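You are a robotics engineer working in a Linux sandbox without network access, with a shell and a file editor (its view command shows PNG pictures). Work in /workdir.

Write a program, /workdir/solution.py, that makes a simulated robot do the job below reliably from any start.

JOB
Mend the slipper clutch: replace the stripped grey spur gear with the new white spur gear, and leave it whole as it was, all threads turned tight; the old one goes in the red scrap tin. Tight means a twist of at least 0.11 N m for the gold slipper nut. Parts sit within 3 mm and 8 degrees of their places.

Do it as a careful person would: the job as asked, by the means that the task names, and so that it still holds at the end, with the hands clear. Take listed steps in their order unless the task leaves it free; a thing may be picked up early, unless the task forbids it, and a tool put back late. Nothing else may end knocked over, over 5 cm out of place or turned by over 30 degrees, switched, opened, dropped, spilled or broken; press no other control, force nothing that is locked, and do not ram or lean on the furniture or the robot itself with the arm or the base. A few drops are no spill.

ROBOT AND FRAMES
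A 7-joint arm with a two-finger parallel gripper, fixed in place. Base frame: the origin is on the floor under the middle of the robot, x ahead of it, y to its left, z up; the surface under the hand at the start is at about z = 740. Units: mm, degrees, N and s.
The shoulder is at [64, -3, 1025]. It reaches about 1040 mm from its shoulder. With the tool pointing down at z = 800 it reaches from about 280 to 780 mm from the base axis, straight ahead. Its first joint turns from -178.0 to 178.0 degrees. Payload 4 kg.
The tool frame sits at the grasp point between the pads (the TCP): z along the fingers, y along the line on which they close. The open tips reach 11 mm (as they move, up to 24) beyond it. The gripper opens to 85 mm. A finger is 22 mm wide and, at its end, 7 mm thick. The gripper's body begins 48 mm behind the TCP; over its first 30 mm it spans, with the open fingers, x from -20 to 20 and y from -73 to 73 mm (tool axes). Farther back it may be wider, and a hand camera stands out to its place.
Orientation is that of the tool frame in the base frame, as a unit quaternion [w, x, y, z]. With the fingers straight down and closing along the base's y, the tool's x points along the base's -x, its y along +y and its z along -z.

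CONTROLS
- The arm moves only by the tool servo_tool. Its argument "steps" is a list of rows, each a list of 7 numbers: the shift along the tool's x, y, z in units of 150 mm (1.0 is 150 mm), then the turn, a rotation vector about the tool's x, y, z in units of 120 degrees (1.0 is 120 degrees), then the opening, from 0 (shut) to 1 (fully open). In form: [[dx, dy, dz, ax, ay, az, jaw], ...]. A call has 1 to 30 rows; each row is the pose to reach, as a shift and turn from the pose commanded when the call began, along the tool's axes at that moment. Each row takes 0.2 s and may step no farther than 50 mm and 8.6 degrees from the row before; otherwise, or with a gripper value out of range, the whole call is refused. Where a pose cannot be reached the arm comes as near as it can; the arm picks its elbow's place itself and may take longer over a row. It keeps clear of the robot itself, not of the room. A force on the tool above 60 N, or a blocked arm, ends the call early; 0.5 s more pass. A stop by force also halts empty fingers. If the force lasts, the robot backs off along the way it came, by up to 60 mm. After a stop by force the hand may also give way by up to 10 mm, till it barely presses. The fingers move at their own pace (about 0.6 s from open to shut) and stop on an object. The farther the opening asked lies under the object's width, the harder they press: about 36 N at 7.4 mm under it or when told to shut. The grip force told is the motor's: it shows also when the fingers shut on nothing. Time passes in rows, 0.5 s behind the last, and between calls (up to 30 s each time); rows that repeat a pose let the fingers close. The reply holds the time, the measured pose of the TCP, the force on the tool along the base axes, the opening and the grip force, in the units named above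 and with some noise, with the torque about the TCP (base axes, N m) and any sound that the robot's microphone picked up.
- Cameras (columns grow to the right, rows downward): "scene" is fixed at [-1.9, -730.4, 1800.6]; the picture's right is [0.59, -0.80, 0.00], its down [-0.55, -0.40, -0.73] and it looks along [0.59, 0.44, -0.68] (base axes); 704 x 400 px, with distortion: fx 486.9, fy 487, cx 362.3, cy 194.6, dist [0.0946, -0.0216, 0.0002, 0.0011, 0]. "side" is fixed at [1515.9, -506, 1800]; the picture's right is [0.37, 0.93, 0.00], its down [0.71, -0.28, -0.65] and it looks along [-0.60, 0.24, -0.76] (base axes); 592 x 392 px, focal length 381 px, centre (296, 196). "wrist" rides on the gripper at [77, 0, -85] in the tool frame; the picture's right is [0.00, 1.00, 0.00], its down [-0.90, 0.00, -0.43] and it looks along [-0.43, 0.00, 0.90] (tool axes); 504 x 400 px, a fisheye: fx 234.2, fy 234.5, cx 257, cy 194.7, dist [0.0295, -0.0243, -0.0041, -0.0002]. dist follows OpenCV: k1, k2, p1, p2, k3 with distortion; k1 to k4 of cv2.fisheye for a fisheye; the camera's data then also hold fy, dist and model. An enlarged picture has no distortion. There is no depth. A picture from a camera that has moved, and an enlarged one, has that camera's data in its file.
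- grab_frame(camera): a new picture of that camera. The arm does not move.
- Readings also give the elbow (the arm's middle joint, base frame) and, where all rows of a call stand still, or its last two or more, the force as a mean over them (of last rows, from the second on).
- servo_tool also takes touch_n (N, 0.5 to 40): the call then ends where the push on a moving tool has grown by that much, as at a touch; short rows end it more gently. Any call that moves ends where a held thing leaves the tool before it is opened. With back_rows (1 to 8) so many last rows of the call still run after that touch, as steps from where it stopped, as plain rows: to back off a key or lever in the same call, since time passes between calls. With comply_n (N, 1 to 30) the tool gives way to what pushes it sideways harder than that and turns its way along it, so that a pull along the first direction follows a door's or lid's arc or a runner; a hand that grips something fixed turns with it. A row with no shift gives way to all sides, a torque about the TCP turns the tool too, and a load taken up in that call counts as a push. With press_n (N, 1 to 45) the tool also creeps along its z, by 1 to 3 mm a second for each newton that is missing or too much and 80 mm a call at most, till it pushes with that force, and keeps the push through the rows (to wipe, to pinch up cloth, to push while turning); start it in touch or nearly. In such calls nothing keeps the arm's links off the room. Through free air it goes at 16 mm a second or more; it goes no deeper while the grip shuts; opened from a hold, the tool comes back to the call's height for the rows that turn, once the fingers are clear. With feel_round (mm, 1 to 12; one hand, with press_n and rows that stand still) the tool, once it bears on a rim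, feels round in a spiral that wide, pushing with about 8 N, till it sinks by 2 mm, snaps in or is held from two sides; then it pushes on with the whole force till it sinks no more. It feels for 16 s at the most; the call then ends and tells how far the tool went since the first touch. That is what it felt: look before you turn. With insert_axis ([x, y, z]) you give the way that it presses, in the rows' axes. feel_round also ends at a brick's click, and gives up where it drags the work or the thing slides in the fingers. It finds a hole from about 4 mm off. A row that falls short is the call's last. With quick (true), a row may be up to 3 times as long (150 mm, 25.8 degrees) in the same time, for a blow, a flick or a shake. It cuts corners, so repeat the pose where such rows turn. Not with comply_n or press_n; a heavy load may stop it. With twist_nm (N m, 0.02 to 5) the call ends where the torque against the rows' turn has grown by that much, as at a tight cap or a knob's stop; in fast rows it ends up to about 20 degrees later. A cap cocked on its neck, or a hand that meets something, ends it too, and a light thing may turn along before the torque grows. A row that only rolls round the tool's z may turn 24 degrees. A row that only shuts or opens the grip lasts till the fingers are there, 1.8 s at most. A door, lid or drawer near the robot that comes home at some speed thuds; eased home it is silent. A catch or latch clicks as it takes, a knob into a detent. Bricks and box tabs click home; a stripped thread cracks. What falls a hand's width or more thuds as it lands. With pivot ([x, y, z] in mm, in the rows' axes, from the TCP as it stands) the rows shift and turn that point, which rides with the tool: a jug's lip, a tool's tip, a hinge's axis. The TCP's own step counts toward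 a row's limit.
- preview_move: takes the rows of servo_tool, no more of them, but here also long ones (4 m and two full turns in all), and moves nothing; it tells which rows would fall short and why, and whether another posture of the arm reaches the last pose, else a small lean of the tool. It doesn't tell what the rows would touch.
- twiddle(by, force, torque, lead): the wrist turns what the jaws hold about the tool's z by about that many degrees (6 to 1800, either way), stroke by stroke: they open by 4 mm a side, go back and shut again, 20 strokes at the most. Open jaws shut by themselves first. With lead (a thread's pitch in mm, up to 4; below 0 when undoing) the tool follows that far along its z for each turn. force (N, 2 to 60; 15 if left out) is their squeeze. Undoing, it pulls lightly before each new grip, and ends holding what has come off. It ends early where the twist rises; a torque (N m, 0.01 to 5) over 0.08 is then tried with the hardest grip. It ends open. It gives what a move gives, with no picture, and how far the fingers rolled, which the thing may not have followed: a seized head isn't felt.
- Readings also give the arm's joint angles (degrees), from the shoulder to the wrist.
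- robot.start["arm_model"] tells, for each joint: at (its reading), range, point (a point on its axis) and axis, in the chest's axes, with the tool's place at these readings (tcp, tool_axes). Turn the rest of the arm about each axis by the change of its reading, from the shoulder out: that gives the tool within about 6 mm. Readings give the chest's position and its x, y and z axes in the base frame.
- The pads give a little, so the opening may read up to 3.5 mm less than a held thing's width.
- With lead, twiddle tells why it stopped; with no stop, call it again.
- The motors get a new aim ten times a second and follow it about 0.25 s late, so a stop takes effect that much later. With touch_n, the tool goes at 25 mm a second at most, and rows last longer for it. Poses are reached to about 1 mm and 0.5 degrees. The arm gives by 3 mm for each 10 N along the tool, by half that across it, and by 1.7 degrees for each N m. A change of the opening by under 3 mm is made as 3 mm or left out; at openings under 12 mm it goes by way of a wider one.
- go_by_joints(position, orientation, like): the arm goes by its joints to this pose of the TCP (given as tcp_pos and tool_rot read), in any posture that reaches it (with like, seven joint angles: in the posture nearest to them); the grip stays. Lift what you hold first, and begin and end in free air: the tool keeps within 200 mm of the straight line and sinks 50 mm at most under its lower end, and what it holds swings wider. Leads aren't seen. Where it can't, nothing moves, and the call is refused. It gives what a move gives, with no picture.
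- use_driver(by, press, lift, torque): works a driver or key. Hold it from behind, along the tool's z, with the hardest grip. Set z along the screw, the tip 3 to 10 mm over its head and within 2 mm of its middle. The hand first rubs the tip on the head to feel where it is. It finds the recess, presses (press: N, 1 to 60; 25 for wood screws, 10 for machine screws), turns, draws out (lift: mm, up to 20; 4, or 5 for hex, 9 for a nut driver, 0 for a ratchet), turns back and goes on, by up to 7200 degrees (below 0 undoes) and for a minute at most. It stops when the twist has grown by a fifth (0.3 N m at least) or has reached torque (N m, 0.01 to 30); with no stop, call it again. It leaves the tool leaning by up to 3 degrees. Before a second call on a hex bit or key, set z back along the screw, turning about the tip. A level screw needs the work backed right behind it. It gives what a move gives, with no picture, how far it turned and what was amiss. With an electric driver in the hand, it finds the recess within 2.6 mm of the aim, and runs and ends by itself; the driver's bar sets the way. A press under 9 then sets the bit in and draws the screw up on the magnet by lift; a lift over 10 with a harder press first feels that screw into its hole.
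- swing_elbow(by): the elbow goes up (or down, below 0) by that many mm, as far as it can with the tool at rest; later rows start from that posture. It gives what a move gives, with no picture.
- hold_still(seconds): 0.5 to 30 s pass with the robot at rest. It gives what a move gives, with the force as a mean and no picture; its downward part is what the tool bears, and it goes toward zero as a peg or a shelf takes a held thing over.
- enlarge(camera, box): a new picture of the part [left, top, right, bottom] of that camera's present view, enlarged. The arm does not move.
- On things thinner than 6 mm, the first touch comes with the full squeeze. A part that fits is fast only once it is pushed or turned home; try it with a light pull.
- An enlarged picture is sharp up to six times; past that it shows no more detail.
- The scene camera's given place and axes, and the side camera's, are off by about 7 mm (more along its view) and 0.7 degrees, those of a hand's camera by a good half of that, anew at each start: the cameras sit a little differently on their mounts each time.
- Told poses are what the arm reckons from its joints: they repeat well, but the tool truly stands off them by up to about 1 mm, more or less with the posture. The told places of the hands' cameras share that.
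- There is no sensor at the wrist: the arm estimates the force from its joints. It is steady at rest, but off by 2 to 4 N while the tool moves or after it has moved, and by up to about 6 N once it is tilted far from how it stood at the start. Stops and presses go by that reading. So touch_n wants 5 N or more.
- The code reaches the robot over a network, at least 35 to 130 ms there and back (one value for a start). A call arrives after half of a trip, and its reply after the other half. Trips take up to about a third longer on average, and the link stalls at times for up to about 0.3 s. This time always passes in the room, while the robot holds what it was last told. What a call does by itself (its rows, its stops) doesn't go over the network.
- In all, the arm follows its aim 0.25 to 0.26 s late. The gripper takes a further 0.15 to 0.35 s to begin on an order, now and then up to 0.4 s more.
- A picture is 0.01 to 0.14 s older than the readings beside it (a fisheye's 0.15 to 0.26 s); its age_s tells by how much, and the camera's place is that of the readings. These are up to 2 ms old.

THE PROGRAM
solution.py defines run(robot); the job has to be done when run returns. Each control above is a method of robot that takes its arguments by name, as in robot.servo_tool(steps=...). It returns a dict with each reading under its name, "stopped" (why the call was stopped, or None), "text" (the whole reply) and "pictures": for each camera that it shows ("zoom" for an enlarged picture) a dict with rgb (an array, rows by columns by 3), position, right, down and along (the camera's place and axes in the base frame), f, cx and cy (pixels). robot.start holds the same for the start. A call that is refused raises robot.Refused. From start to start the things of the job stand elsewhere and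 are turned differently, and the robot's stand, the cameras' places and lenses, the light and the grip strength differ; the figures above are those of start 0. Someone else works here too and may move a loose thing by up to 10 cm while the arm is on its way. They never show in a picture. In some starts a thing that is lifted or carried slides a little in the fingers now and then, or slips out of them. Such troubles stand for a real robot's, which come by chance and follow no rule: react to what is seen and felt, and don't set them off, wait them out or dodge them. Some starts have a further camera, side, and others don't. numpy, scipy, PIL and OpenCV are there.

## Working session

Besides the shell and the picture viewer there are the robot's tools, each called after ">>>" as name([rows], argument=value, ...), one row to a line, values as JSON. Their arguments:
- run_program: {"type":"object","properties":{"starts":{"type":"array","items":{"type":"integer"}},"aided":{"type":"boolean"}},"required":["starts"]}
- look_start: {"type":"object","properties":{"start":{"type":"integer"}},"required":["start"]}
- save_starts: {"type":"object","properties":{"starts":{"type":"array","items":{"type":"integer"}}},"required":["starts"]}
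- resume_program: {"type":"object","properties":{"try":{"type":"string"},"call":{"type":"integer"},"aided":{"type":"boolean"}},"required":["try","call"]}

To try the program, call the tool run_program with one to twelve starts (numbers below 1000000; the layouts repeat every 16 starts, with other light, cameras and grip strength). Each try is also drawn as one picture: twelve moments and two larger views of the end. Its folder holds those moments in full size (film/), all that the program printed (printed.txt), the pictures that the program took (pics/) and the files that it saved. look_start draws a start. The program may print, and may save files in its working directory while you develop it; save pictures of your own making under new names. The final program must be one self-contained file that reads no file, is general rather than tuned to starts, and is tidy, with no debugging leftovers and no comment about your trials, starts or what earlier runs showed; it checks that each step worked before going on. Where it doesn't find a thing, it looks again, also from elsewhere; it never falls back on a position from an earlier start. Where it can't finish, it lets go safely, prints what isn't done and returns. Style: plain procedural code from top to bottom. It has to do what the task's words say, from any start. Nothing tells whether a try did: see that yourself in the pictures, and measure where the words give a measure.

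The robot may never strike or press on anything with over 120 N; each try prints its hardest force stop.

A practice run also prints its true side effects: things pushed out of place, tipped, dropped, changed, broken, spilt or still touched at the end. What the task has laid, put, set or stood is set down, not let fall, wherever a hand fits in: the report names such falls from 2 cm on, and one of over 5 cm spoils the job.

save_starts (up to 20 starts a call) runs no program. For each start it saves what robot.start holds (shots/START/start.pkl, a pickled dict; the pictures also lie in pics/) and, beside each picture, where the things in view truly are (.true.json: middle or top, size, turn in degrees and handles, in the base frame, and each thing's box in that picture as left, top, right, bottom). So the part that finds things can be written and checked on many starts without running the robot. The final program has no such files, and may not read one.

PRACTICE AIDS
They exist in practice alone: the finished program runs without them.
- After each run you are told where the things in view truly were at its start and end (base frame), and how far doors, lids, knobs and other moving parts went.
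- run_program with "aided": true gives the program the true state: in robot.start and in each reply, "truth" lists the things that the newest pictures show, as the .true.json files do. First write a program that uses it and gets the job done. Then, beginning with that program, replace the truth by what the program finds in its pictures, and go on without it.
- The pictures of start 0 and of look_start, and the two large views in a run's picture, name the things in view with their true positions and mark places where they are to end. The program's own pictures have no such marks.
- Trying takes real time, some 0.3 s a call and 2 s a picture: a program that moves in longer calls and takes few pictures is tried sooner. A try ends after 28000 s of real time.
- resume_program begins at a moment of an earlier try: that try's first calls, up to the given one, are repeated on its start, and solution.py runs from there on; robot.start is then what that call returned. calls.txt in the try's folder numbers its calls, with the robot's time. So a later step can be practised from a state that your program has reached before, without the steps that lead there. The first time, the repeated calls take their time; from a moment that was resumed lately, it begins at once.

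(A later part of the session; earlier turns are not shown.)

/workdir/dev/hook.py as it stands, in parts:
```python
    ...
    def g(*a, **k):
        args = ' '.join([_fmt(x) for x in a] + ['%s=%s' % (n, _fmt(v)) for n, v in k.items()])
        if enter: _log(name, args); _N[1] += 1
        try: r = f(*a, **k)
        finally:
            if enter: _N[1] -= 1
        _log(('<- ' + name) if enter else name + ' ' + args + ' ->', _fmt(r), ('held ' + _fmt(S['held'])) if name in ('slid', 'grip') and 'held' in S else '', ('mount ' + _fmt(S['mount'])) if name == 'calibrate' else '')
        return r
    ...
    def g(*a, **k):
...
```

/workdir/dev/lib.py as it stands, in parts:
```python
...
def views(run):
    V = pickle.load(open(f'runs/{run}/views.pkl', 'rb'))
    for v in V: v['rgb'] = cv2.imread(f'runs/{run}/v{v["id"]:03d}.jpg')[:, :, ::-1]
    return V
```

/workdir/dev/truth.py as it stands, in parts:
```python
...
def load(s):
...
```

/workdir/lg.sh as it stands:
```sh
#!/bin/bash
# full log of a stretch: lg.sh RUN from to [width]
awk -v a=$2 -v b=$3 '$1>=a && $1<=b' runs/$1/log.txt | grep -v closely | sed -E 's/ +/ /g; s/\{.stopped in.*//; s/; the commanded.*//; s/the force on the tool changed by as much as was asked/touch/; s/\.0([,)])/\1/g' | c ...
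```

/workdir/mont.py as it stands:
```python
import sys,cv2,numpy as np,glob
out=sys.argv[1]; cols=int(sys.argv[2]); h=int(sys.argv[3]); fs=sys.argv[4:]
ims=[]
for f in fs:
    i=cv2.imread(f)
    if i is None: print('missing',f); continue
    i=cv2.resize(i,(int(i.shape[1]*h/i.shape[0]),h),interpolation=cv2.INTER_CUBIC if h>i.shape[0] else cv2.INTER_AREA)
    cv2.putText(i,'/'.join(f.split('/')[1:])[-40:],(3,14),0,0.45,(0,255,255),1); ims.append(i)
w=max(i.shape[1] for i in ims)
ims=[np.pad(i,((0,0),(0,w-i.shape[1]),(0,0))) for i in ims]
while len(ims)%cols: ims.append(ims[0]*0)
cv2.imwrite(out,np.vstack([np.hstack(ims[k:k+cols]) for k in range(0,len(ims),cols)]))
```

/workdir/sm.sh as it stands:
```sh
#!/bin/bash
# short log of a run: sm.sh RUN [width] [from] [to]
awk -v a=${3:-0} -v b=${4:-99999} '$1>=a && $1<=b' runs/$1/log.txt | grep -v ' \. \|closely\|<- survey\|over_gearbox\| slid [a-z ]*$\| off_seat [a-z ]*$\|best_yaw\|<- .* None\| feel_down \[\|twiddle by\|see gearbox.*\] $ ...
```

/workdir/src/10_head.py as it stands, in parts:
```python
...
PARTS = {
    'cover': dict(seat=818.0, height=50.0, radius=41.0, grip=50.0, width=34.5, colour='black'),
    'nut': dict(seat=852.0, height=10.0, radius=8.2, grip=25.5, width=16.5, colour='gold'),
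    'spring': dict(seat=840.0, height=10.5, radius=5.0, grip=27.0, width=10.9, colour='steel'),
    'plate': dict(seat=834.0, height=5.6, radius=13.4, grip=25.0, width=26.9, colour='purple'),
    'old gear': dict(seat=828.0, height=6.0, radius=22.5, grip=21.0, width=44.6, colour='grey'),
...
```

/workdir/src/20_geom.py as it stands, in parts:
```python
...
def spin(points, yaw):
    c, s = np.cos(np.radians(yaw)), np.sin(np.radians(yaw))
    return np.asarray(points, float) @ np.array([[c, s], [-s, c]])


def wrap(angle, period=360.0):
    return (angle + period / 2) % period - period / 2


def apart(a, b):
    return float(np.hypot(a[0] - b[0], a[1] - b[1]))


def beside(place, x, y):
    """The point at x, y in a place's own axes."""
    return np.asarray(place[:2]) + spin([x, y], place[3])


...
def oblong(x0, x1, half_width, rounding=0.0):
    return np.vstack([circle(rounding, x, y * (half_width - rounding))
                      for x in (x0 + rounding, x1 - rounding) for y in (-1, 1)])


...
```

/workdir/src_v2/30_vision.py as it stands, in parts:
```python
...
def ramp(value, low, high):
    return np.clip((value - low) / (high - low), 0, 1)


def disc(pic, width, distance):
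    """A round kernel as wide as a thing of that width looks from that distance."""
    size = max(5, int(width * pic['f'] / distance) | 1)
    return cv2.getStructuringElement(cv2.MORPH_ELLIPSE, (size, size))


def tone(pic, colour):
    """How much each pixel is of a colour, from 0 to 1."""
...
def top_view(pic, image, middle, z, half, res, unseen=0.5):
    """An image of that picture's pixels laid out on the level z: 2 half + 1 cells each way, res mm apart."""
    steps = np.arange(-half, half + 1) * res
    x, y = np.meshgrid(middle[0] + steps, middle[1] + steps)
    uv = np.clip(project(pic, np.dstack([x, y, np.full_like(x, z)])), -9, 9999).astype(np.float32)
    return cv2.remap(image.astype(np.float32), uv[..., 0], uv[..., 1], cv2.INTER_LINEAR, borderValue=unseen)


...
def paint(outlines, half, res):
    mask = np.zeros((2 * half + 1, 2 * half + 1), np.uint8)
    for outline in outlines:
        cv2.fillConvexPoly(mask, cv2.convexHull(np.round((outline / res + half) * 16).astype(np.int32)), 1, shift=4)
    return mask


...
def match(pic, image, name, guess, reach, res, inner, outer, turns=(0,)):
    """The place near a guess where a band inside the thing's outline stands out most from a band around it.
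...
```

```bash
cd /workdir && ./sm.sh 024_start140 200 0 130 | head -60; ./lg.sh 024_start140 40 110 260 | head -80
```

```text
 0.0 find_board 
 7.5 PIC 0 tcp [ 621.5 121.7 1000.4] yaw -46.9 {'new': (520, 166, 761, -45, 0), 'cover': (708, 45, 843, -45, 0), 'box': (704, 50, 804, -45, 0), 'tin': (615, 227, 759, -45, 0)}
 7.5 survey gearbox None
 9.6 see gearbox p2 15 -> [700.33 48.95 818. -45.34] 
 9.6 calibrate 
 9.6 survey new gear None
 13.4 see new gear p4 15 -> [518. 164.58 758. -45.43] 
 37.6 survey gearbox None
 39.7 see gearbox p12 15 -> [701.94 49.93 818. -45.37] 
 39.7 survey tin None
 42.3 see tin p14 15 -> [615.42 225.62 750. -45.3 ] 
 42.3 take_off cover
 46.1 see gearbox p15 25 -> [702.95 49.28 818. -45.36] 
 50.9 <- grip True held [ 0.55 0. -50.9 0.03] 
 55.0 <- take_off True 
 55.0 park cover
 55.0 parking cover 0.00 -> [579.94 97.67 750. -45.36] 
 60.5 PIC 16 tcp [579.6 98.1 855.7] yaw -45.4 {'cover': (585, 94, 830, -45, 0)}
 60.5 see cover p16 14 -> [579.74 97.45 804.8 -45.31] 
 60.5 <- slid 0.01 held [ 0.55 0. -50.91 0.12] 
 66.0 <- feel_down 12.29 
 66.0 parking cover 0.00 -> [ 673.7 164.96 750. -135.36] 
 74.2 PIC 17 tcp [674.3 165.2 855.7] yaw -135.5 {'cover': (670, 161, 818, -128, 0)}
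 74.2 see cover p17 14 -> None 
 74.2 <- slid 0.01 held [ 0.55 0. -50.91 0.12] 
 79.7 <- feel_down 12.39 
 79.7 parking cover 0.00 -> [723.11 -72.95 750. -45.36] 
 88.8 PIC 18 tcp [722.8 -72.4 855.7] yaw -45.2 {'cover': (729, -76, 818, -38, 0)}
 88.8 see cover p18 14 -> None 
 88.8 <- slid 0.01 held [ 0.55 0. -50.91 0.12] 
 94.9 <- feel_down 11.79 
 94.9 parking cover 0.00 -> [655.98 46.27 756. -45.36] 
 101.4 PIC 19 tcp [656. 47.4 878.5] yaw -45.1 {'plate': (704, 50, 837, -45, 0), 'nut': (704, 50, 857, -45, 0), 'cover': (661, 46, 855, -30, 15), 'old': (704, 50, 831, -45, 0)}
 101.4 see cover p19 14 -> None 
 101.4 <- slid 0.01 held [ 0.55 0. -50.91 0.12] 
 105.8 <- feel_down 73.89 
 109.4 PIC 20 tcp [657.5 47.9 910.2] yaw -45.2 {'spring': (704, 50, 846, -45, 0), 'cover': (427, 99, 762, 144, 111)}
 109.4 see cover p20 15 -> None 
 109.4 <- park False 
 114.3 see gearbox p21 25 -> [703.31 49.41 818. -45.25] 
 114.3 see cover p22 10 -> None 
 114.3 survey cover [657.5 47.9 910.2]
 118.3 see cover p24 15 -> None 
 120.9 see cover p26 15 -> None 
 120.9 see cover p27 15 -> None 
 120.9 see cover p28 15 -> None 
 120.9 see cover p29 15 -> None 
 120.9 see cover p30 15 -> None 
 124.8 see cover p32 15 -> None 
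 124.8 see cover p33 15 -> None 
 128.3 see cover p35 15 -> None 
 128.3 see cover p36 15 -> None 
 128.3 see cover p37 15 -> None 
 128.3 see cover p38 15 -> None 
 128.3 see cover p39 15 -> None 
 41.2 . [ 627.2 126.7 1000.2] yaw -45.4 F [-0.6, -0.9, -0.7] gap 85.2 q7 -34.7 
 42.3 . [ 627.2 126.7 1000.2] yaw -45.4 F [-0.6, -0.8, -0.7] gap 85.2 q7 -34.7 
 42.3 PIC 13 tcp [ 627.2 126.7 1000.2] yaw -45.4 {}
 42.3 PIC 14 tcp [ 627.2 126.7 1000.2] yaw -45.4 {}
 42.3 see tin <pic 14> [617.94 226.79 750. -45.21] 15 -> [615.42 225.62 750. -45.3 ] 
 42.3 <- survey [615.42 225.62 750. -45.3 ] 
 42.3 take_off cover
 42.3 over_gearbox 
 44.3 . [702.3 50.3 929.8] yaw -45.3 F [-1.1, -2.5, 0.9] gap 48.0 q7 -30.4 
 45.0 . [702.2 49.7 915. ] yaw -45.4 F [0.6, -1.3, -0.5] gap 48.4 q7 -29.7 
 46.1 . [702.1 49.4 914.8] yaw -45.4 F [0.6, -1.3, -0.7] gap 48.4 q7 -29.7 
 46.1 PIC 15 tcp [702.1 49.4 914.8] yaw -45.4 {}
 46.1 see gearbox <pic 15> [701.94 49.93 818. -45.37] 25 -> [702.95 49.28 818. -45.36] 
 46.1 <- over_gearbox True 
 46.1 grip cover [702.95 49.28 818. -45.36]
 47.4 . [703.2 49.2 896.4] yaw -45.4 F [0, -0.5, -1.0] gap 48.4 q7 -28.4 
 49.2 . [703.2 49.9 867.6] yaw -45.4 F [-1.4, 0.6, 1.0] gap 48.0 q7 -27.5 
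 50.9 . [702.9 50. 868.9] yaw -45.4 F [-0.9, 0.2, 2.3] gap 35.2 q7 -27.5 
 50.9 <- grip True held [ 0.55 0. -50.9 0.03] 
 50.9 lift cover 917.00
 52.2 . [703.6 49.2 875.9] yaw -45.4 F [-0.5, 0.3, -2.5] gap 35.2 q7 -27.9 {'heard': 'pop'}
 55.0 . [703.3 49.1 916.6] yaw -45.4 F [0.9, 0, -0.8] gap 35.2 q7 -29.8 
 55.0 <- lift True 
 55.0 <- take_off True 
 55.0 park cover
 55.0 parking cover 0.00 -> [579.94 97.67 750. -45.36] 
 56.9 . [703.3 49.5 927.4] yaw -45.4 F [-0.2, 0.3, -0.3] gap 35.2 q7 -30.3 
 58.5 . [579.6 97.3 927.2] yaw -45.4 F [1, -0.2, -0.5] gap 35.2 q7 -25.0 
 59.4 . [580. 98.2 856.2] yaw -45.4 F [0, 0.2, 1.0] gap 35.2 q7 -21.3 
 60.5 . [579.6 98.1 855.7] yaw -45.4 F [-1.2, 0, 1.0] gap 35.2 q7 -21.3 
 60.5 slid cover
 60.5 PIC 16 tcp [579.6 98.1 855.7] yaw -45.4 {'cover': (585, 94, 830, -45, 0)}
 60.5 see cover <pic 16> [579.99 97.71 804.8 -45.4 ] 14 -> [579.74 97.45 804.8 -45.31] 
 60.5 <- slid 0.01 held [ 0.55 0. -50.91 0.12] 
 63.2 . [579.6 98.2 813.1] yaw -45.4 F [-1.2, -0.4, 3.2] gap 32.8 q7 -19.5 
 63.2 feel_down [579.55 98.06 800.91] 5
 64.5 . [579.4 98.2 813.2] yaw -45.4 F [-1.5, -0.6, 1.5] gap 32.4 q7 -19.6 stopped in row 4: touch
 66.0 . [579.3 98.2 813.2] yaw -45.4 F [-1.4, -0.4, 1.1] gap 32.4 q7 -19.7 stopped in row 4: touch
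 66.0 <- feel_down 12.29 
 66.0 parking cover 0.00 -> [ 673.7 164.96 750. -135.36] 
 68.9 . [578.9 98.9 927.3] yaw -45.4 F [0.2, -0.9, 0.0] gap 32.4 q7 -25.5 
 70.9 . [578.6 98.6 926.5] yaw -135.2 F [-0.3, -0.7, 0.3] gap 32.4 q7 -103.9 
 72.1 . [673.1 165. 927.1] yaw -135.1 F [-0.3, -1.5, 0.3] gap 32.4 q7 -122.9 
 73.1 . [674.7 165.3 856.4] yaw -135.5 F [-1.7, -1.2, 1.3] gap 32.4 q7 -120.0 
 74.2 . [674.3 165.2 855.7] yaw -135.5 F [-1.8, -1.6, 0.9] gap 32.4 q7 -120.1 
 74.2 slid cover
 74.2 PIC 17 tcp [674.3 165.2 855.7] yaw -135.5 {'cover': (670, 161, 818, -128, 0)}
 74.2 see cover <pic 17> [ 673.91 164.81 804.79 -135.36] 14 -> None 
 74.2 <- slid 0.01 held [ 0.55 0. -50.91 0.12] 
 76.7 . [674. 165.1 813.3] yaw -135.5 F [-1.8, -0.5, -0.2] gap 32.4 q7 -118.8 
 76.7 feel_down [674.09 165.34 800.91] 5
 78.2 . [674. 165.1 813.3] yaw -135.4 F [-1.8, -0.4, -0.5] gap 32.4 q7 -118.8 stopped in row 5: touch
 79.7 . [674. 165. 813.3] yaw -135.4 F [-1.3, -0.6, -0.7] gap 32.4 q7 -118.8 stopped in row 4: touch
 79.7 <- feel_down 12.39 
 79.7 parking cover 0.00 -> [723.11 -72.95 750. -45.36] 
 82.5 . [674. 165.6 927.2] yaw -135.4 F [0.6, -1.4, -0.6] gap 32.4 q7 -123.8 
 84.7 . [674.7 165. 927.3] yaw -45.0 F [1.5, 1.1, -0.3] gap 32.4 q7 -55.9 
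 86.8 . [723.9 -73. 926.5] yaw -45.2 F [-1.7, 0.5, 0.6] gap 32.4 q7 -35.6 
 87.8 . [723. -72.4 856.3] yaw -45.2 F [-0.4, -1.3, 1.9] gap 32.4 q7 -35.0 
 88.8 . [722.8 -72.4 855.7] yaw -45.2 F [-0.3, -1, 0.3] gap 32.4 q7 -35.0 
 88.8 slid cover
 88.8 PIC 18 tcp [722.8 -72.4 855.7] yaw -45.2 {'cover': (729, -76, 818, -38, 0)}
 88.8 see cover <pic 18> [723.19 -72.79 804.79 -45.06] 14 -> None 
 88.8 <- slid 0.01 held [ 0.55 0. -50.91 0.12] 
 91.4 . [723.3 -72. 812.7] yaw -45.2 F [-0.8, 0.4, 2.7] gap 32.4 q7 -34.7 
 91.4 feel_down [722.72 -72.56 800.91] 5
 93.2 . [723.2 -72.1 812.7] yaw -45.2 F [-0.6, 0.5, 2.0] gap 32.4 q7 -34.7 stopped in row 6: touch
 94.9 . [723.1 -72.1 812.7] yaw -45.2 F [-0.7, 0.4, 2.1] gap 32.4 q7 -34.7 stopped in row 6: touch
 94.9 <- feel_down 11.79 
 94.9 parking cover 0.00 -> [655.98 46.27 756. -45.36] 
 97.9 . [722.2 -73.3 927.1] yaw -45.6 F [-1.2, -0.6, 0.3] gap 32.4 q7 -35.8 
 99.3 . [655.5 45.7 927.1] yaw -45.7 F [-0.1, -1.7, 0.7] gap 32.4 q7 -45.1 
 100.3 . [655.7 47.4 878.5] yaw -45.2 F [-8.7, 0.2, 21.0] gap 32.0 q7 -44.2 
 101.4 . [656. 47.4 878.5] yaw -45.1 F [-10.4, -2.1, 24.1] gap 32.4 q7 -44.1 
 101.4 slid cover
 101.4 PIC 19 tcp [656. 47.4 878.5] yaw -45.1 {'plate': (704, 50, 837, -45, 0), 'nut': (704, 50, 857, -45, 0), 'cover': (661, 46, 855, -30, 15), 'old': (704, 50, 831, -45, 0)}
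 101.4 see cover <pic 19> [656.39 47.01 827.59 -44.96] 14 -> None 
 101.4 <- slid 0.01 held [ 0.55 0. -50.91 0.12] 
 102.7 . [656.1 47.6 879.9] yaw -44.9 F [-5.5, -0.4, 7.0] gap 32.0 q7 -43.8 stopped in row 3: the force on the tool passed its limit at 60 N (the readings are from after the stop)
 102.7 feel_down [655.59 46.66 806.91] 5
```

```bash
cd /workdir && ./sm.sh 024_start142 200 | tail -n 32; echo ------; ./sm.sh 024_start144 200 | tail -n 50
```

```text
 734.1 see nut p65 14 -> [ 432.78 -413.62 879.6 89.77] 
 734.1 <- slid 0.97 held [ 0.38 0. -26.77 179.77] 
 738.8 <- feel_down 0.13 
 738.8 feel_round 
 756.0 <- feel_round False 
 817.7 <- twiddle 
 889.9 <- twiddle 
 940.4 <- twiddle the twist at the wrist rose to the torque asked for 
 951.9 <- twiddle the twist at the wrist rose to the torque asked for 
 959.1 PIC 66 tcp [ 432.8 -412.5 914.5] yaw -89.9 {'new': (434, -412, 831, -89, 0), 'plate': (434, -412, 837, 75, 0), 'spring': (434, -412, 846, 135, 180), 'nut': (433, -412, 857, 47, 0)}
 959.1 see gearbox p66 25 -> [ 433.39 -412.14 818. -89.79] 
 959.1 see nut p67 10 -> [ 433.32 -412.04 852. -89.79] 
 959.1 <- off_seat 0.12 
 959.1 <- screw_on True 
 959.1 fetch cover
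 959.1 locate cover
 963.6 see cover p68 15 -> None 
 963.6 survey cover [ 373.8 -292.4 750. -89.76]
 968.2 see cover p70 15 -> [ 373.98 -292.21 750. -89.44] 
 971.9 see cover p71 15 -> None 
 971.9 survey cover [ 373.98 -292.21 750. -89.44]
 975.7 see cover p73 15 -> [ 374.04 -292.2 750. -89.8 ] 
 979.4 see cover p74 15 -> None 
 979.4 survey cover [ 374.04 -292.2 750. -89.8 ]
 983.2 see cover p76 15 -> [ 374.07 -291.86 750. -90.19] 
 987.5 see cover p77 15 -> None 
 987.5 survey cover [ 374.07 -291.86 750. -90.19]
 991.9 see cover p79 15 -> [ 373.94 -292.24 750. -90. ] 
 996.2 see cover p80 15 -> None 
 996.2 survey cover [ 373.94 -292.24 750. -90. ]
1000.6 see cover p82 15 -> [ 373.86 -292. 750. -89.4 ] 
1000.6 leave 
------
 490.7 parking plate -42.00 -> [560.14 290.73 740. -90. ] 
 501.2 PIC 32 tcp [560.4 290.9 820. ] yaw -90.2 {'plate': (560, 291, 798, -90, 0)}
 501.2 see plate p32 14 -> [560.22 290.23 795.1 -90.2 ] 
 501.2 <- slid 0.48 held [ 0.33 0. -25.38 -0.03] 
 507.8 <- feel_down -0.68 
 512.6 PIC 33 tcp [560.2 290.8 810.2] yaw -89.7 {'plate': (560, 291, 743, -90, 0)}
 512.6 see plate p33 15 -> [560.46 290.39 740. -90.03] 
 512.6 <- park True 
 512.6 move_leaning plate [-90.00] -42.00 66.00 8
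 512.6 parking plate 66.00 -> [560.14 290.73 740. 90. ] 
 521.9 <- grip True held [ -8.79 0. -25.9 -0.42] 
 542.5 <- feel_down 0.89 
 545.5 locate plate
 554.5 PIC 34 tcp [483.6 290.3 904.7] yaw -0.1 {'plate': (560, 294, 754, 0, 90)}
 554.5 see plate p34 15 -> None 
 554.5 survey plate [560.14 290.73 740. 90. ]
 558.2 see plate p36 15 -> None 
 562.0 see plate p38 15 -> None 
 565.5 see plate p40 15 -> None 
 569.3 see plate p42 15 -> None 
 572.2 see plate p44 15 -> [562.04 288.55 740. 0. ] 
 576.4 see plate p45 15 -> None 
 576.4 survey plate [562.04 288.55 740. 0. ]
 580.9 see plate p47 15 -> None 
 584.7 see plate p49 15 -> None 
 588.2 see plate p51 15 -> None 
 591.4 see plate p53 15 -> None 
 595.0 see plate p55 15 -> [562.16 287.71 740. 0. ] 
 599.2 see plate p56 15 -> None 
 599.2 survey plate [562.16 287.71 740. 0. ]
 603.1 see plate p58 15 -> None 
 606.2 see plate p60 15 -> None 
 609.7 see plate p62 15 -> None 
 613.6 see plate p64 15 -> None 
 616.4 see plate p66 15 -> [562.22 288.63 740. 0. ] 
 620.7 see plate p67 15 -> None 
 620.7 survey plate [562.22 288.63 740. 0. ]
 624.5 see plate p69 15 -> None 
 627.6 see plate p71 15 -> None 
 631.0 see plate p73 15 -> None 
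 634.9 see plate p75 15 -> None 
 637.8 see plate p77 15 -> [562.08 289.01 740. 0. ] 
 641.9 see plate p78 15 -> None 
 641.9 survey plate [562.08 289.01 740. 0. ]
 646.4 see plate p80 15 -> None 
 650.4 see plate p82 15 -> None 
 653.8 see plate p84 15 -> None 
 657.7 see plate p86 15 -> None 
 660.6 see plate p88 15 -> [562.34 288.71 740. 0. ] 
 660.6 leave 
```

```bash
cd /workdir && ./sm.sh 024_start145 200 | grep -n -i 'knock\|fetch\|move_leaning\|grip\|parking\|fallen\|PIC' | tail -n 70
```

```text
184: 684.9 move_leaning spring [ 50.39 230.39] 0 66.00 -5
185: 684.9 parking spring 66.00 -> [ 650.66 -167.2 740. 45. ] 
186: 695.1 <- grip True held [ -4.55 0. -27.6 -5.41] 
189: 721.2 PIC 58 tcp [ 596.1 -112.8 904.4] yaw -44.9 {'spring': (644, -171, 746, -121, 180)}
191: 721.2 see_fallen spring p58 -> None 
192: 721.2 pick_up spring <arr>
194: 732.7 <- grip True held [ -0.19 0. -26.6 -29.89] 
195: 735.3 <- pick_up True 
196: 735.3 <- fetch True 
198: 742.6 PIC 60 tcp [738.9 -55.9 904.4] yaw -44.6 {'spring': (737, -55, 884, 120, 180)}
202: 753.3 PIC 61 tcp [738.9 -55.7 914.7] yaw -45.0 {'spring': (738, -55, 846, 119, 180)}
206: 753.3 fetch nut
209: 757.5 see_fallen nut p63 -> None 
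210: 757.5 pick_up nut <arr>
212: 767.1 <- grip True held [ 0.73 0. -25.5 179.97] 
213: 769.9 <- pick_up True 
214: 769.9 <- fetch True 
216: 775.6 PIC 65 tcp [739.2 -55. 904.5] yaw -44.9 {'nut': (740, -56, 887, -132, 90)}
225: 804.4 parking nut 0.00 -> [ 670.46 -113.46 750. -135. ] 
226: 811.0 PIC 67 tcp [ 671. -113.1 828.1] yaw -135.0 {'plate': (739, -56, 837, 179, 0), 'nut': (670, -114, 812, 141, 89), 'tin': (587, -68, 758, 48, 11)}
230: 825.5 PIC 68 tcp [ 671.2 -112.7 817.1] yaw -134.8 {'nut': (670, -114, 758, 135, 90)}
233: 825.5 fetch nut
236: 831.1 see_fallen nut p69 -> None 
237: 831.1 pick_up nut <arr>
239: 842.7 <- grip True held [ 0.27 0. -25.6 -179.95] 
240: 845.8 <- pick_up True 
241: 845.8 <- fetch True 
243: 851.7 PIC 71 tcp [738.8 -55.1 904.8] yaw -45.0 {'spring': (739, -55, 846, 121, 180), 'nut': (739, -56, 887, -135, 90)}
250: 891.6 <- twiddle the grip shut on nothing 
252: 900.0 PIC 73 tcp [739.4 -55.6 915.5] yaw -44.9 {'plate': (739, -56, 837, 178, 0), 'spring': (739, -56, 846, 116, 180), 'nut': (778, -12, 755, -32, 180), 'old': (586, -69, 756, -40, 11)}
257: 908.3 fetch nut
260: 912.2 see_fallen nut p77 -> None 
261: 912.2 move_leaning nut [ -0.9 24.1 -25.9] 18.00 18.00 -5
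262: 912.2 parking nut 18.00 -> [543.18 22.31 750. 45. ] 
263: 921.6 <- grip False held [ 0.27 0. -23.1 -179.95] 
265: 927.8 PIC 78 tcp [723.6 42.4 905. ] yaw -44.9 {'plate': (739, -56, 837, 177, 0), 'spring': (739, -56, 846, 117, 180)}
267: 927.8 see_fallen nut p78 -> None 
268: 927.8 move_leaning nut [ -0.91 24.09 -25.91] 18.00 18.00 -5
269: 927.8 parking nut 18.00 -> [543.18 22.31 750. 45. ] 
270: 936.9 <- grip False held [ 0.27 0. -23.1 -179.95] 
272: 942.9 PIC 79 tcp [723.1 43.3 904.2] yaw -44.9 {'new': (739, -56, 831, -42, 0), 'spring': (738, -56, 846, 126, 180)}
274: 942.9 see_fallen nut p79 -> None 
275: 942.9 move_leaning nut [ -0.92 24.08 -25.92] 18.00 18.00 -5
276: 942.9 parking nut 18.00 -> [543.18 22.31 750. 45. ] 
277: 952.3 <- grip False held [ 0.27 0. -23.1 -179.95] 
279: 959.4 PIC 80 tcp [723.6 41.1 905.3] yaw -44.9 {'new': (739, -56, 831, -39, 0), 'plate': (739, -56, 837, 173, 0), 'spring': (738, -56, 846, 112, 180)}
281: 959.4 see_fallen nut p80 -> None 
282: 959.4 move_leaning nut [ -0.93 24.07 -25.93] 18.00 18.00 -5
283: 959.4 parking nut 18.00 -> [543.18 22.31 750. 45. ] 
284: 968.8 <- grip False held [ 0.27 0. -23.1 -179.95] 
286: 975.2 PIC 81 tcp [723.5 41.4 905.2] yaw -45.0 {'plate': (739, -56, 837, 178, 0), 'spring': (738, -56, 846, 118, 180)}
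288: 975.2 see_fallen nut p81 -> None 
289: 975.2 move_leaning nut [ -0.93 24.07 -25.93] 18.00 18.00 -5
290: 975.2 parking nut 18.00 -> [543.18 22.31 750. 45. ] 
291: 984.5 <- grip False held [ 0.27 0. -23.1 -179.95] 
293: 991.0 PIC 82 tcp [723.6 42.1 905.4] yaw -44.9 {'new': (739, -56, 831, -38, 0), 'plate': (739, -56, 837, -173, 0), 'spring': (738, -56, 846, 132, 180)}
295: 991.0 see_fallen nut p82 -> None 
296: 991.0 move_leaning nut [ -0.91 24.09 -25.91] 18.00 18.00 -5
297: 991.0 parking nut 18.00 -> [543.18 22.31 750. 45. ] 
298:1000.3 <- grip False held [ 0.27 0. -23.1 -179.95] 
300:1006.7 PIC 83 tcp [723.3 42.8 905.2] yaw -45.0 {'spring': (739, -56, 846, 125, 180)}
302:1006.7 see_fallen nut p83 -> None 
303:1006.7 move_leaning nut [ -0.92 24.08 -25.92] 18.00 18.00 -5
304:1006.7 parking nut 18.00 -> [543.18 22.31 750. 45. ] 
305:1016.9 <- grip False held [ 0.27 0. -23.1 -179.95] 
307:1023.1 PIC 84 tcp [723.1 42.5 904.9] yaw -44.8 {'new': (739, -56, 831, -34, 0), 'plate': (739, -56, 837, -169, 0), 'spring': (739, -56, 846, 130, 180)}
309:1023.1 see_fallen nut p84 -> None 
310:1023.1 move_leaning nut [ -0.91 24.09 -25.91] 18.00 18.00 -5
311:1023.1 parking nut 18.00 -> [543.18 22.31 750. 45. ] 
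312:1032.3 <- grip False held [ 0.27 0. -23.1 -179.95] 
```

```bash
cd /workdir && ./lg.sh 024_start145 908 930 300; ./lg.sh 024_start145 753 830 200 | grep -v 'over_gearbox' | head -90
```

```text
 908.3 . [ 669. -49.6 1000.5] yaw -44.9 F [0.6, -0.3, -2.3] gap 30.7 q7 -62.6 
 908.3 PIC 75 tcp [ 669. -49.6 1000.5] yaw -44.9 {}
 908.3 PIC 76 tcp [ 669. -49.6 1000.5] yaw -44.9 {}
 908.3 see nut <pic 76> [780.09 -10.69 750. -45. ] 15 -> [777.78 -12.08 750. -45. ] 
 908.3 <- survey [777.78 -12.08 750. -45. ] 
 908.3 fetch nut
 908.3 locate nut
 910.2 . [724.8 42.1 930. ] yaw -44.9 F [-1.1, -1.8, -1.7] gap 30.7 q7 -65.4 
 911.1 . [724.1 42.7 905.6] yaw -44.9 F [-0.5, 1.2, -0.9] gap 31.2 q7 -67.1 
 912.2 . [723.9 42.6 905. ] yaw -44.9 F [0.2, 0.5, -0.9] gap 30.7 q7 -67.1 
 912.2 PIC 77 tcp [723.9 42.6 905. ] yaw -44.9 {}
 912.2 see nut <pic 77> [777.78 -12.08 750. -45. ] 15 -> [778.26 -11.24 750. -45. ] 
 912.2 <- locate <pic 77> 
 912.2 see_fallen nut <pic 77> [778.26 -11.24 750. -45. ] -> None 
 912.2 move_leaning nut [ -0.9 24.1 -25.9] 18.00 18.00 -5
 912.2 parking nut 18.00 -> [543.18 22.31 750. 45. ] 
 912.2 best_yaw nut [778.26 -11.24 751. ] [ -0.9 24.1 -25.9] 18.00 -> -0.90 
 914.5 . [723.6 43.1 904.7] yaw -0.8 F [0.4, -1.2, 0.0] gap 30.7 q7 -24.7 
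 915.9 . [778.6 -11. 905.1] yaw -0.9 F [-0.5, 0.5, -0.5] gap 30.7 q7 -30.1 lean 18 q [-23, 66, -70, 56, 68, 73, -30] 
 915.9 grip nut [778.26 -11.24 750. -45. ] -5
 917.3 . [777.5 -11.2 816.2] yaw -0.7 F [-2, 0.3, 12.1] gap 31.2 q7 -36.0 lean 18 q [-24, 71, -65, 62, 73, 64, -36] 
 918.7 . [777.6 -10.3 816.2] yaw -0.5 F [-1, -0.1, 0.7] gap 31.2 q7 -36.1 lean 18 q [-24, 71, -66, 62, 73, 64, -36] stopped in row 4: touch
 920.7 . [777.1 -10.9 816.7] yaw -0.7 F [0.1, 0.1, 1.3] gap 31.2 q7 -35.2 lean 18 q [-24, 71, -66, 62, 72, 64, -35] stopped in row 7: touch
 921.6 . [776.6 -10.7 817.2] yaw -0.8 F [2.6, -0.4, 1.9] gap 30.7 q7 -35.2 lean 18 q [-24, 71, -66, 62, 72, 64, -35] 
 921.6 <- grip False held [ 0.27 0. -23.1 -179.95] 
 921.6 <- move_leaning None 
 921.6 locate nut
 922.9 . [775.6 -12.3 904.4] yaw -1.0 F [0.6, -1, -2.6] gap 30.7 q7 -30.2 lean 18 q [-24, 66, -70, 57, 67, 72, -30] 
 924.3 . [719.8 -10.7 904.3] yaw -1.0 F [0.7, -1.1, -1.5] gap 30.7 q7 -21.2 
 925.6 . [719.8 -11.5 904.4] yaw -45.2 F [-0.3, -0.5, -1.8] gap 30.7 q7 -57.2 
 926.6 . [723.5 42.3 904. ] yaw -44.9 F [0.1, -0.8, -1.8] gap 30.7 q7 -60.8 
 927.8 . [723.6 42.4 905. ] yaw -44.9 F [-1, -1.1, -1.9] gap 30.7 q7 -60.7 
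 927.8 PIC 78 tcp [723.6 42.4 905. ] yaw -44.9 {'plate': (739, -56, 837, 177, 0), 'spring': (739, -56, 846, 117, 180)}
 927.8 see nut <pic 78> [778.26 -11.24 750. -45. ] 15 -> [778.12 -11.46 750. -45. ] 
 927.8 <- locate <pic 78> 
 927.8 see_fallen nut <pic 78> [778.12 -11.46 750. -45. ] -> None 
 927.8 move_leaning nut [ -0.91 24.09 -25.91] 18.00 18.00 -5
 927.8 parking nut 18.00 -> [543.18 22.31 750. 45. ] 
 927.8 best_yaw nut [778.12 -11.46 751. ] [ -0.91 24.09 -25.91] 18.00 -> -0.91 
 929.9 . [723.8 42.5 905. ] yaw -1.0 F [-1.4, -0.7, -0.7] gap 30.7 q7 -19.3 
 753.3 . [738.9 -55.7 914.7] yaw -45.0 F [-0.4, -0.5, -1.3] gap 19.5 q7 -37.3 
 753.3 PIC 61 tcp [738.9 -55.7 914.7] yaw -45.0 {'spring': (738, -55, 846, 119, 180)}
 753.3 see gearbox <pic 61> [738.82 -55.32 818. -44.98] 25 -> [738.98 -55.23 818. -44.98] 
 753.3 PIC 62 tcp [738.9 -55.7 914.7] yaw -45.0 {}
 753.3 <- off_seat 1.06 
 753.3 <- slide_on True 
 753.3 fetch nut
 753.3 locate nut
 755.5 . [634.5 -89.8 914.8] yaw -45.0 F [-0.4, 0.7, 0.1] gap 19.5 q7 -30.8 
 756.3 . [634.9 -89.8 904.2] yaw -45.0 F [0.4, 1.1, -1.8] gap 19.5 q7 -30.8 
 757.5 . [634.9 -89.8 904.7] yaw -45.0 F [0.3, 1.1, -1.7] gap 19.5 q7 -30.8 
 757.5 PIC 63 tcp [634.9 -89.8 904.7] yaw -45.0 {}
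 757.5 see nut <pic 63> [ 689.4 -144.05 750. 45. ] 15 -> [ 687.7 -145.99 750. 45. ] 
 757.5 <- locate <pic 63> 
 757.5 see_fallen nut <pic 63> [ 687.7 -145.99 750. 45. ] -> None 
 757.5 pick_up nut <arr>
 757.5 best_yaw nut [ 687.7 -145.99 751. ] <arr> -> 225.00 
 759.5 . [635.4 -89. 904.7] yaw -135.0 F [0.1, -0.9, -1.4] gap 30.7 q7 -89.9 
 760.5 . [ 687.3 -146.2 903.9] yaw -135.0 F [0, -0.3, -0.5] gap 30.7 q7 -96.0 
 761.8 . [ 688.6 -146.3 820.8] yaw -135.0 F [0.4, 0.6, 1.3] gap 30.7 q7 -92.5 
 763.0 . [ 688.4 -146.2 820.8] yaw -135.0 F [0.4, 0.5, 1.2] gap 30.7 q7 -92.5 
 763.0 PIC 64 tcp [ 688.4 -146.2 820.8] yaw -135.0 {}
 763.0 see nut <pic 64> [ 687.7 -145.99 750. 45. ] 15 -> [ 690.06 -143.79 750. 45. ] 
 763.0 grip nut [ 690.06 -143.79 750. 45. ]
 764.0 . [ 690.6 -144. 803.6] yaw -135.0 F [-0.7, 1.2, -1.0] gap 30.7 q7 -92.3 
 765.9 . [ 690.5 -143.2 775.4] yaw -135.0 F [-1.5, 1.7, -0.4] gap 30.7 q7 -91.7 
 767.1 . [ 690.5 -143.2 775.5] yaw -135.0 F [-2, 1.4, -0.3] gap 16.9 q7 -91.7 
 767.1 <- grip True held [ 0.73 0. -25.5 179.97] 
 767.1 lift nut 791.50
 768.6 . [ 690.4 -143.8 782.8] yaw -135.0 F [2.1, -0.7, -1.9] gap 16.9 q7 -91.9 
 769.9 . [ 690.3 -144. 791.9] yaw -135.0 F [0, 0.1, -0.7] gap 16.9 q7 -92.1 
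 769.9 <- lift True 
 769.9 <- pick_up True 
 769.9 <- fetch True 
 769.9 screw_on nut
 771.3 . [ 689.3 -144.2 905.6] yaw -134.8 F [0.1, 0.8, -2.5] gap 16.9 q7 -96.3 
 773.2 . [ 690.1 -144. 905.3] yaw -45.0 F [1, -0.4, -1.1] gap 16.9 q7 -28.4 
 774.4 . [739.1 -55.5 904.1] yaw -44.9 F [-0.3, 0.3, -0.9] gap 16.9 q7 -37.4 
 775.6 . [739.2 -55. 904.5] yaw -44.9 F [-0.5, 0.1, -0.4] gap 16.9 q7 -37.4 
 775.6 PIC 65 tcp [739.2 -55. 904.5] yaw -44.9 {'nut': (740, -56, 887, -132, 90)}
 775.6 see gearbox <pic 65> [738.98 -55.23 818. -44.98] 25 -> [738.94 -55.32 818. -45.01] 
 775.6 slid nut
 775.6 PIC 66 tcp [739.2 -55. 904.5] yaw -44.9 {}
 775.6 see nut <pic 66> [739.72 -55.51 879. 135.05] 14 -> [738.64 -54.14 879. 135.05] 
 775.6 <- slid 2.25 held [ 0.73 0. -23.25 179.97] 
 777.4 . [738. -54.5 889.5] yaw -44.9 F [0.4, -1.8, 0.0] gap 16.9 q7 -37.2 
 777.4 feel_down [738.43 -54.8 878.25] 5
 780.2 . [738.9 -54.4 884.3] yaw -44.9 F [-0.9, -0.2, -0.3] gap 16.9 q7 -37.2 stopped in row 11: touch
 782.0 . [738.9 -54.6 884.3] yaw -44.9 F [-0.1, 0.1, 0.4] gap 16.9 q7 -37.0 stopped in row 6: touch
 783.8 . [738.9 -54.6 884.2] yaw -44.9 F [1, 0.4, 0.7] gap 16.9 q7 -37.0 stopped in row 6: touch
 783.8 <- feel_down 5.95 
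 783.8 feel_round 
 801.1 . [739.6 -47.2 881.2] yaw -45.5 F [-0.4, -1.7, 6.9] gap 16.4 q7 -38.5 {'the tool went since the first touch': [0.6, 7.4, -3.0]}
 801.1 <- feel_round False 
 801.1 <- screw_on False 
 801.1 lift nut 905.00
 802.6 . [738. -47. 882.1] yaw -44.9 F [0.7, 0.1, -1.9] gap 16.4 q7 -37.8 
 804.4 . [738. -46.9 905.3] yaw -44.9 F [1, -1.9, -2.3] gap 16.4 q7 -38.1 
 804.4 <- lift True 
 804.4 park nut
 804.4 parking nut 0.00 -> [ 670.46 -113.46 750. -135. ] 
 807.5 . [738.7 -46. 904.7] yaw -134.8 F [0.4, 1.3, -0.4] gap 16.4 q7 -119.2 
 808.8 . [ 670.7 -112.2 905.7] yaw -135.0 F [0.7, -1.2, -1.5] gap 16.4 q7 -105.6 
 809.9 . [ 671.4 -113.1 828.6] yaw -135.0 F [-0.6, -0.3, -0.1] gap 16.4 q7 -103.3 
 811.0 . [ 671. -113.1 828.1] yaw -135.0 F [-1, 0.2, -1.1] gap 16.4 q7 -103.4 
 811.0 slid nut
 811.0 PIC 67 tcp [ 671. -113.1 828.1] yaw -135.0 {'plate': (739, -56, 837, 179, 0), 'nut': (670, -114, 812, 141, 89), 'tin': (587, -68, 758, 48, 11)}
 811.0 see nut <pic 67> [ 670.48 -113.62 804.85 45. ] 14 -> [ 670.98 -113.39 804.85 45. ] 
 811.0 <- slid 2.91 held [ 0.73 0. -22.59 179.97] 
 813.8 . [ 671.2 -112.7 784.1] yaw -135.0 F [-0.3, 0.2, -0.7] gap 16.4 q7 -101.7 
 813.8 feel_down [ 670.98 -112.94 772.59] 5
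 817.4 . [ 671. -112.7 774.4] yaw -135.0 F [-0.5, -0.4, 0.4] gap 16.4 q7 -101.5 stopped in row 15: touch
 819.0 . [ 671.1 -112.5 774.4] yaw -134.9 F [0, -1, -0.2] gap 16.4 q7 -101.4 stopped in row 5: touch
 820.6 . [ 671.2 -112.7 774.4] yaw -135.0 F [-0.1, -0.7, 0.1] gap 16.4 q7 -101.3 stopped in row 5: touch
 820.6 <- feel_down 1.81 
 821.9 . [ 671.2 -112.7 774.3] yaw -135.0 F [0.2, -0.8, -0.5] gap 25.2 q7 -101.4 
 823.5 . [ 672. -112.5 804.2] yaw -135.3 F [-0.7, 0.7, -2.6] gap 25.2 q7 -102.7 
 824.4 . [ 671.3 -112.5 817.2] yaw -134.8 F [0.1, -0.2, -2.2] gap 25.2 q7 -102.5 
 825.5 . [ 671.2 -112.7 817.1] yaw -134.8 F [0.1, -0.3, -2.1] gap 25.2 q7 -102.6 
 825.5 PIC 68 tcp [ 671.2 -112.7 817.1] yaw -134.8 {'nut': (670, -114, 758, 135, 90)}
 825.5 see nut <pic 68> [ 670.46 -113.46 750. 44.97] 15 -> [ 670.59 -113.44 750. 44.97] 
 825.5 <- park True 
 825.5 fetch nut
 825.5 locate nut
 827.1 . [ 671.4 -112.8 905.8] yaw -135.0 F [0.8, -0.4, -1.3] gap 25.2 q7 -105.7 
 828.9 . [ 671.7 -113.5 905.3] yaw -44.7 F [-0.3, 0.3, -1.1] gap 25.2 q7 -45.4 
 830.0 . [615.8 -59.2 904.6] yaw -45.0 F [1, -0.3, -1.3] gap 25.2 q7 -52.5 
```

```bash
cd /workdir && python mont.py m.png 4 330 runs/024_start142/v068.jpg runs/024_start142/v070.jpg runs/024_start145/v063.jpg runs/024_start145/v069.jpg runs/024_start145/v064.jpg runs/024_start145/v065.jpg runs/024_start140/v017.jpg runs/024_start144/v034.jpg
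```

```text
(no output)
```

View /workdir/m.png

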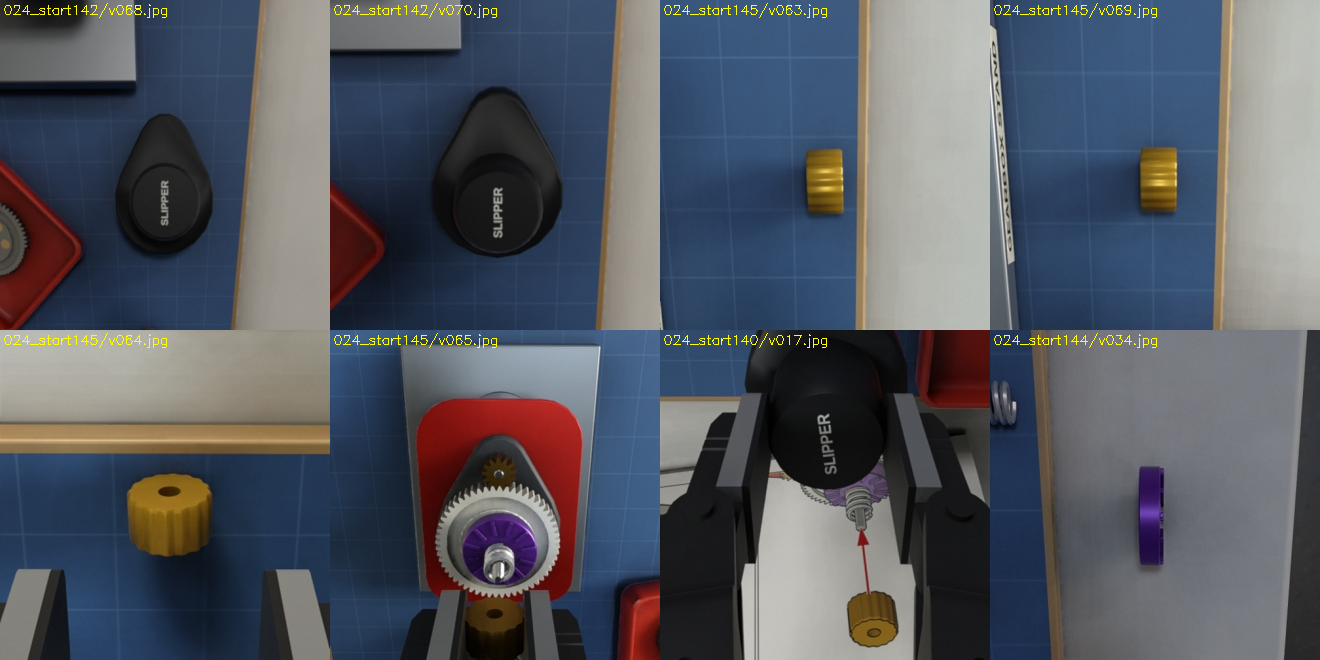

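```bash
cd /workdir && cat dev/lib.py; cat dev/t_regress.py; cat > dev/t_l.py <<'E'
exec(open('dev/lib.py').read())
V=views('024_start142')
for i in (68,71,74):
    pic=V[i]; guess=np.array([373.8,-292.4,750,-89.76])
    top = guess + [0, 0, 50, 0]
    k=disc(pic, 1.8, np.linalg.norm(top[:3] - pic['position']))
    strokes = cv2.morphologyEx(tone(pic, 'light'), cv2.MORPH_TOPHAT, k)
    place, contrast = match(pic, ramp(strokes, 0.1, 0.3), 'lettering', top, 15, 0.3, 2, 3, np.arange(-24, 25, 4))
    half, res = 260, 0.05
    view = top_view(pic, strokes, place, top[2], half, res) * paint([spin(oblong(-11.5, 11.5, 3), place[3])], half, res)
    rows, columns = np.nonzero(view > view.max() / 2)
    print(i,k.shape,pic['f'],pic['rgb'].shape,place,contrast,view.max(),cv2.minAreaRect(((np.c_[columns, rows] - half) * res).astype(np.float32)), pic['position'], pic['truth'].get('cover'))
E
python dev/t_l.py
```

```text
import sys, time, pickle, glob, json; sys.path.insert(0, 'dev')
for f in sorted(glob.glob('src/*.py')): exec(open(f).read())
np.set_printoptions(precision=2, suppress=True, linewidth=190)
def views(run):
    V = pickle.load(open(f'runs/{run}/views.pkl', 'rb'))
    for v in V: v['rgb'] = cv2.imread(f'runs/{run}/v{v["id"]:03d}.jpg')[:, :, ::-1]
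    return V
exec(open('dev/lib.py').read())
import re, collections
_c=closely; last=[0]
def closely(*a,**k):
    r=_c(*a,**k); last[0]=r[1]; return r
R=collections.defaultdict(list)
for d in sorted(glob.glob(f'runs/{sys.argv[1]}_*')):
    V=views(d[5:])
    for l in open(d+'/log.txt'):
        m=re.search(r'see ([a-z ]+) <pic (\d+)> \[([^\]]*)\] (\d+) -> (?:\[([^\]]*)\]|None)', l)
        if not m or m[1] not in sys.argv[2:]: continue
        r=see(m[1],V[int(m[2])],np.array(m[3].split(),float),int(m[4]))
        if (r is None)!=(m[5] is None): print(d,l.strip(),r,last[0])
        elif r is not None: R[m[1]].append((apart(r,np.array(m[5].split(),float)),last[0]))
for k,v in R.items(): v=np.array(v); print(k,len(v),'max shift',v[:,0].max(),'contrast',v[:,1].min(),np.median(v[:,1]))
68 (5, 5) 546.3 (504, 504, 3) [ 373.75 -291.89  800.    -90.23] 0.0886172354221344 0.31856316 ((0.1499999761581421, -0.049999237060546875), (19.200000762939453, 3.200000047683716), 90.0) [ 375.8  -293.39  990.38] (374.0, -298.0, 775.0, -90.0, 0)
71 (5, 5) 542.7 (504, 504, 3) [ 373.92 -291.98  800.    -90.11] 0.09043309837579727 0.37995523 ((-0.5810489654541016, -1.515298843383789), (16.023515701293945, 3.038008689880371), 86.07728576660156) [ 376.9  -292.29  990.08] (374.0, -298.0, 775.0, -90.0, 0)
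74 (5, 5) 543.6 (504, 504, 3) [ 373.78 -292.13  800.    -90.08] 0.09472299367189407 0.3671322 ((0.05088603496551514, -1.1077136993408203), (3.0633156299591064, 16.92879295349121), 1.236407995223999) [ 375.7  -291.9   989.98] (374.0, -298.0, 775.0, -90.0, 0)
```

```bash
cd /workdir && ls runs | sed 's/_.*//' | uniq -c | tr '\n' ' '; cat > dev/c_cover.py <<'E'
exec(open('dev/lib.py').read())
import re, os
out=[]
for d in sorted(glob.glob('runs/0[12]*')):
    if not os.path.exists(d+'/views.pkl'): continue
    V=None
    for l in open(d+'/log.txt'):
        m=re.search(r'see cover <pic (\d+)> \[([^\]]*)\] (\d+) -> (?:\[([^\]]*)\]|None)', l)
        if not m: continue
        V=V or pickle.load(open(d+'/views.pkl','rb'))
        i=int(m[1]); v=dict(V[i]); 
        if 'mount' not in v: continue
        tr=None
        for w in V[:i+1]: tr=w['truth'].get('cover',tr)
        out.append(dict(run=d[5:],i=i,pic=v,guess=np.array(m[2].split(),float),reach=int(m[3]),old=None if m[4] is None else np.array(m[4].split(),float),truth=tr))
pickle.dump(out,open('dev/cover.pkl','wb')); print(len(out), sum(o['old'] is not None for o in out))
E
python dev/c_cover.py
```

```text
      1 002       1 003       1 004       1 005       1 006       1 007       1 008       1 009       1 010       1 011       1 012       1 013       6 014       3 016       3 017       3 018       3 019      12 020       2 021      12 022       8 023       6 024 334 200
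```

```bash
cd /workdir && cat > dev/t_l.py <<'E'
exec(open('dev/lib.py').read())
D=pickle.load(open('dev/cover.pkl','rb'))
def sl(pic, guess, reach, kw):
    top = np.asarray(guess, float) + [0, 0, PARTS['cover']['height'], 0]
    strokes = cv2.morphologyEx(tone(pic, 'light'), cv2.MORPH_TOPHAT, disc(pic, kw, np.linalg.norm(top[:3] - pic['position'])))
    place, contrast = match(pic, ramp(strokes, 0.1, 0.3), 'lettering', top, reach, 0.3, 2, 3, np.arange(-24, 25, 4))
    half, res = 260, 0.05
    view = top_view(pic, strokes, place, top[2], half, res) * paint([spin(oblong(-11.5, 11.5, 3), place[3])], half, res)
    rows, columns = np.nonzero(view > view.max() / 2)
    if not len(rows): return contrast,0,0,0,0,0
    middle, sides, turn = cv2.minAreaRect(((np.c_[columns, rows] - half) * res).astype(np.float32))
    return contrast,max(sides),min(sides),*(place[:2]+middle),place[3] + wrap(turn - place[3], 90)
for kw in (1.8,3,4.5,6):
    P=[];N=[]
    for o in D:
        pic=dict(o['pic']); pic['rgb']=cv2.imread(f"runs/{o['run']}/v{o['i']:03d}.jpg")[:,:,::-1]
        t=o['truth']; g=o['guess']
        r=sl(pic,g,o['reach'],kw)
        if t is not None and t[4]<5:
            xy=beside(np.array(t[:4]),-5.5,0); pos=apart(xy,g)<o['reach'] and abs(t[2]-25-g[2])<4 and abs(wrap(t[3]-g[3]))<24
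            neg=apart(xy,g)>o['reach']+25
        else: pos=False; neg=True
        if pos: P.append([*r,apart(xy,r[3:5]),wrap(r[5]-t[3]),np.linalg.norm(g[:3]+[0,0,50]-pic['position'])])
        elif neg: N.append(r)
    P=np.array(P);N=np.array(N)
    print('kw',kw,len(P),len(N)); 
    for c,n in ((0,'contrast'),(1,'long'),(2,'short'),(6,'err'),(7,'yaw')): print('  ',n,np.percentile(P[:,c],[0,2,10,50,90,98,100]))
    ok=(abs(N[:,1]-19.5)<2)&(N[:,2]<4.8)
    print('   neg contrast',np.sort(N[:,0])[-6:], 'shape ok',np.sort(N[ok,0])[-6:])
E
python dev/t_l.py
```

```text
kw 1.8 205 127
   contrast [0.09 0.11 0.44 0.63 0.7  0.71 0.73]
   long [16.02 18.66 19.03 19.34 19.48 19.62 19.74]
   short [3.02 3.13 3.19 3.39 3.48 3.51 3.55]
   err [0.08 0.28 0.58 1.21 1.92 2.64 3.52]
   yaw [-3.6  -1.12 -0.54  0.    0.6   1.35  2.4 ]
   neg contrast [0.21 0.21 0.21 0.21 0.21 0.49] shape ok [0.   0.   0.   0.   0.   0.01]
kw 3 205 127
   contrast [0.33 0.36 0.6  0.72 0.77 0.79 0.8 ]
   long [15.95 18.53 19.21 19.4  19.55 19.65 19.74]
   short [3.05 3.15 3.21 3.46 3.57 3.66 3.68]
   err [0.08 0.34 0.59 1.27 1.93 2.67 3.52]
   yaw [-5.49 -1.5  -0.85  0.    0.44  0.74  2.1 ]
   neg contrast [0.34 0.35 0.36 0.36 0.37 0.56] shape ok [0.26 0.26 0.26 0.26 0.36 0.37]
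kw 4.5 205 127
   contrast [0.55 0.58 0.63 0.74 0.86 0.87 0.88]
   long [18.54 19.05 19.25 19.41 19.6  19.66 19.74]
   short [3.05 3.15 3.21 3.49 3.71 3.8  3.85]
   err [0.08 0.37 0.58 1.27 1.94 2.65 3.52]
   yaw [-1.83 -0.96 -0.48  0.    0.6   0.8   2.1 ]
   neg contrast [0.51 0.51 0.51 0.52 0.53 0.53] shape ok [0.02 0.27 0.27 0.27 0.27 0.27]
kw 6 205 127
   contrast [0.55 0.59 0.63 0.75 0.86 0.87 0.88]
   long [18.53 19.05 19.25 19.41 19.61 19.7  19.74]
   short [3.05 3.15 3.22 3.5  3.75 3.85 3.9 ]
   err [0.08 0.37 0.59 1.26 1.94 2.65 3.52]
   yaw [-2.09 -0.96 -0.53  0.    0.54  0.77  2.1 ]
   neg contrast [0.52 0.52 0.52 0.53 0.54 0.54] shape ok [0.02 0.22 0.23 0.23 0.23 0.25]
```

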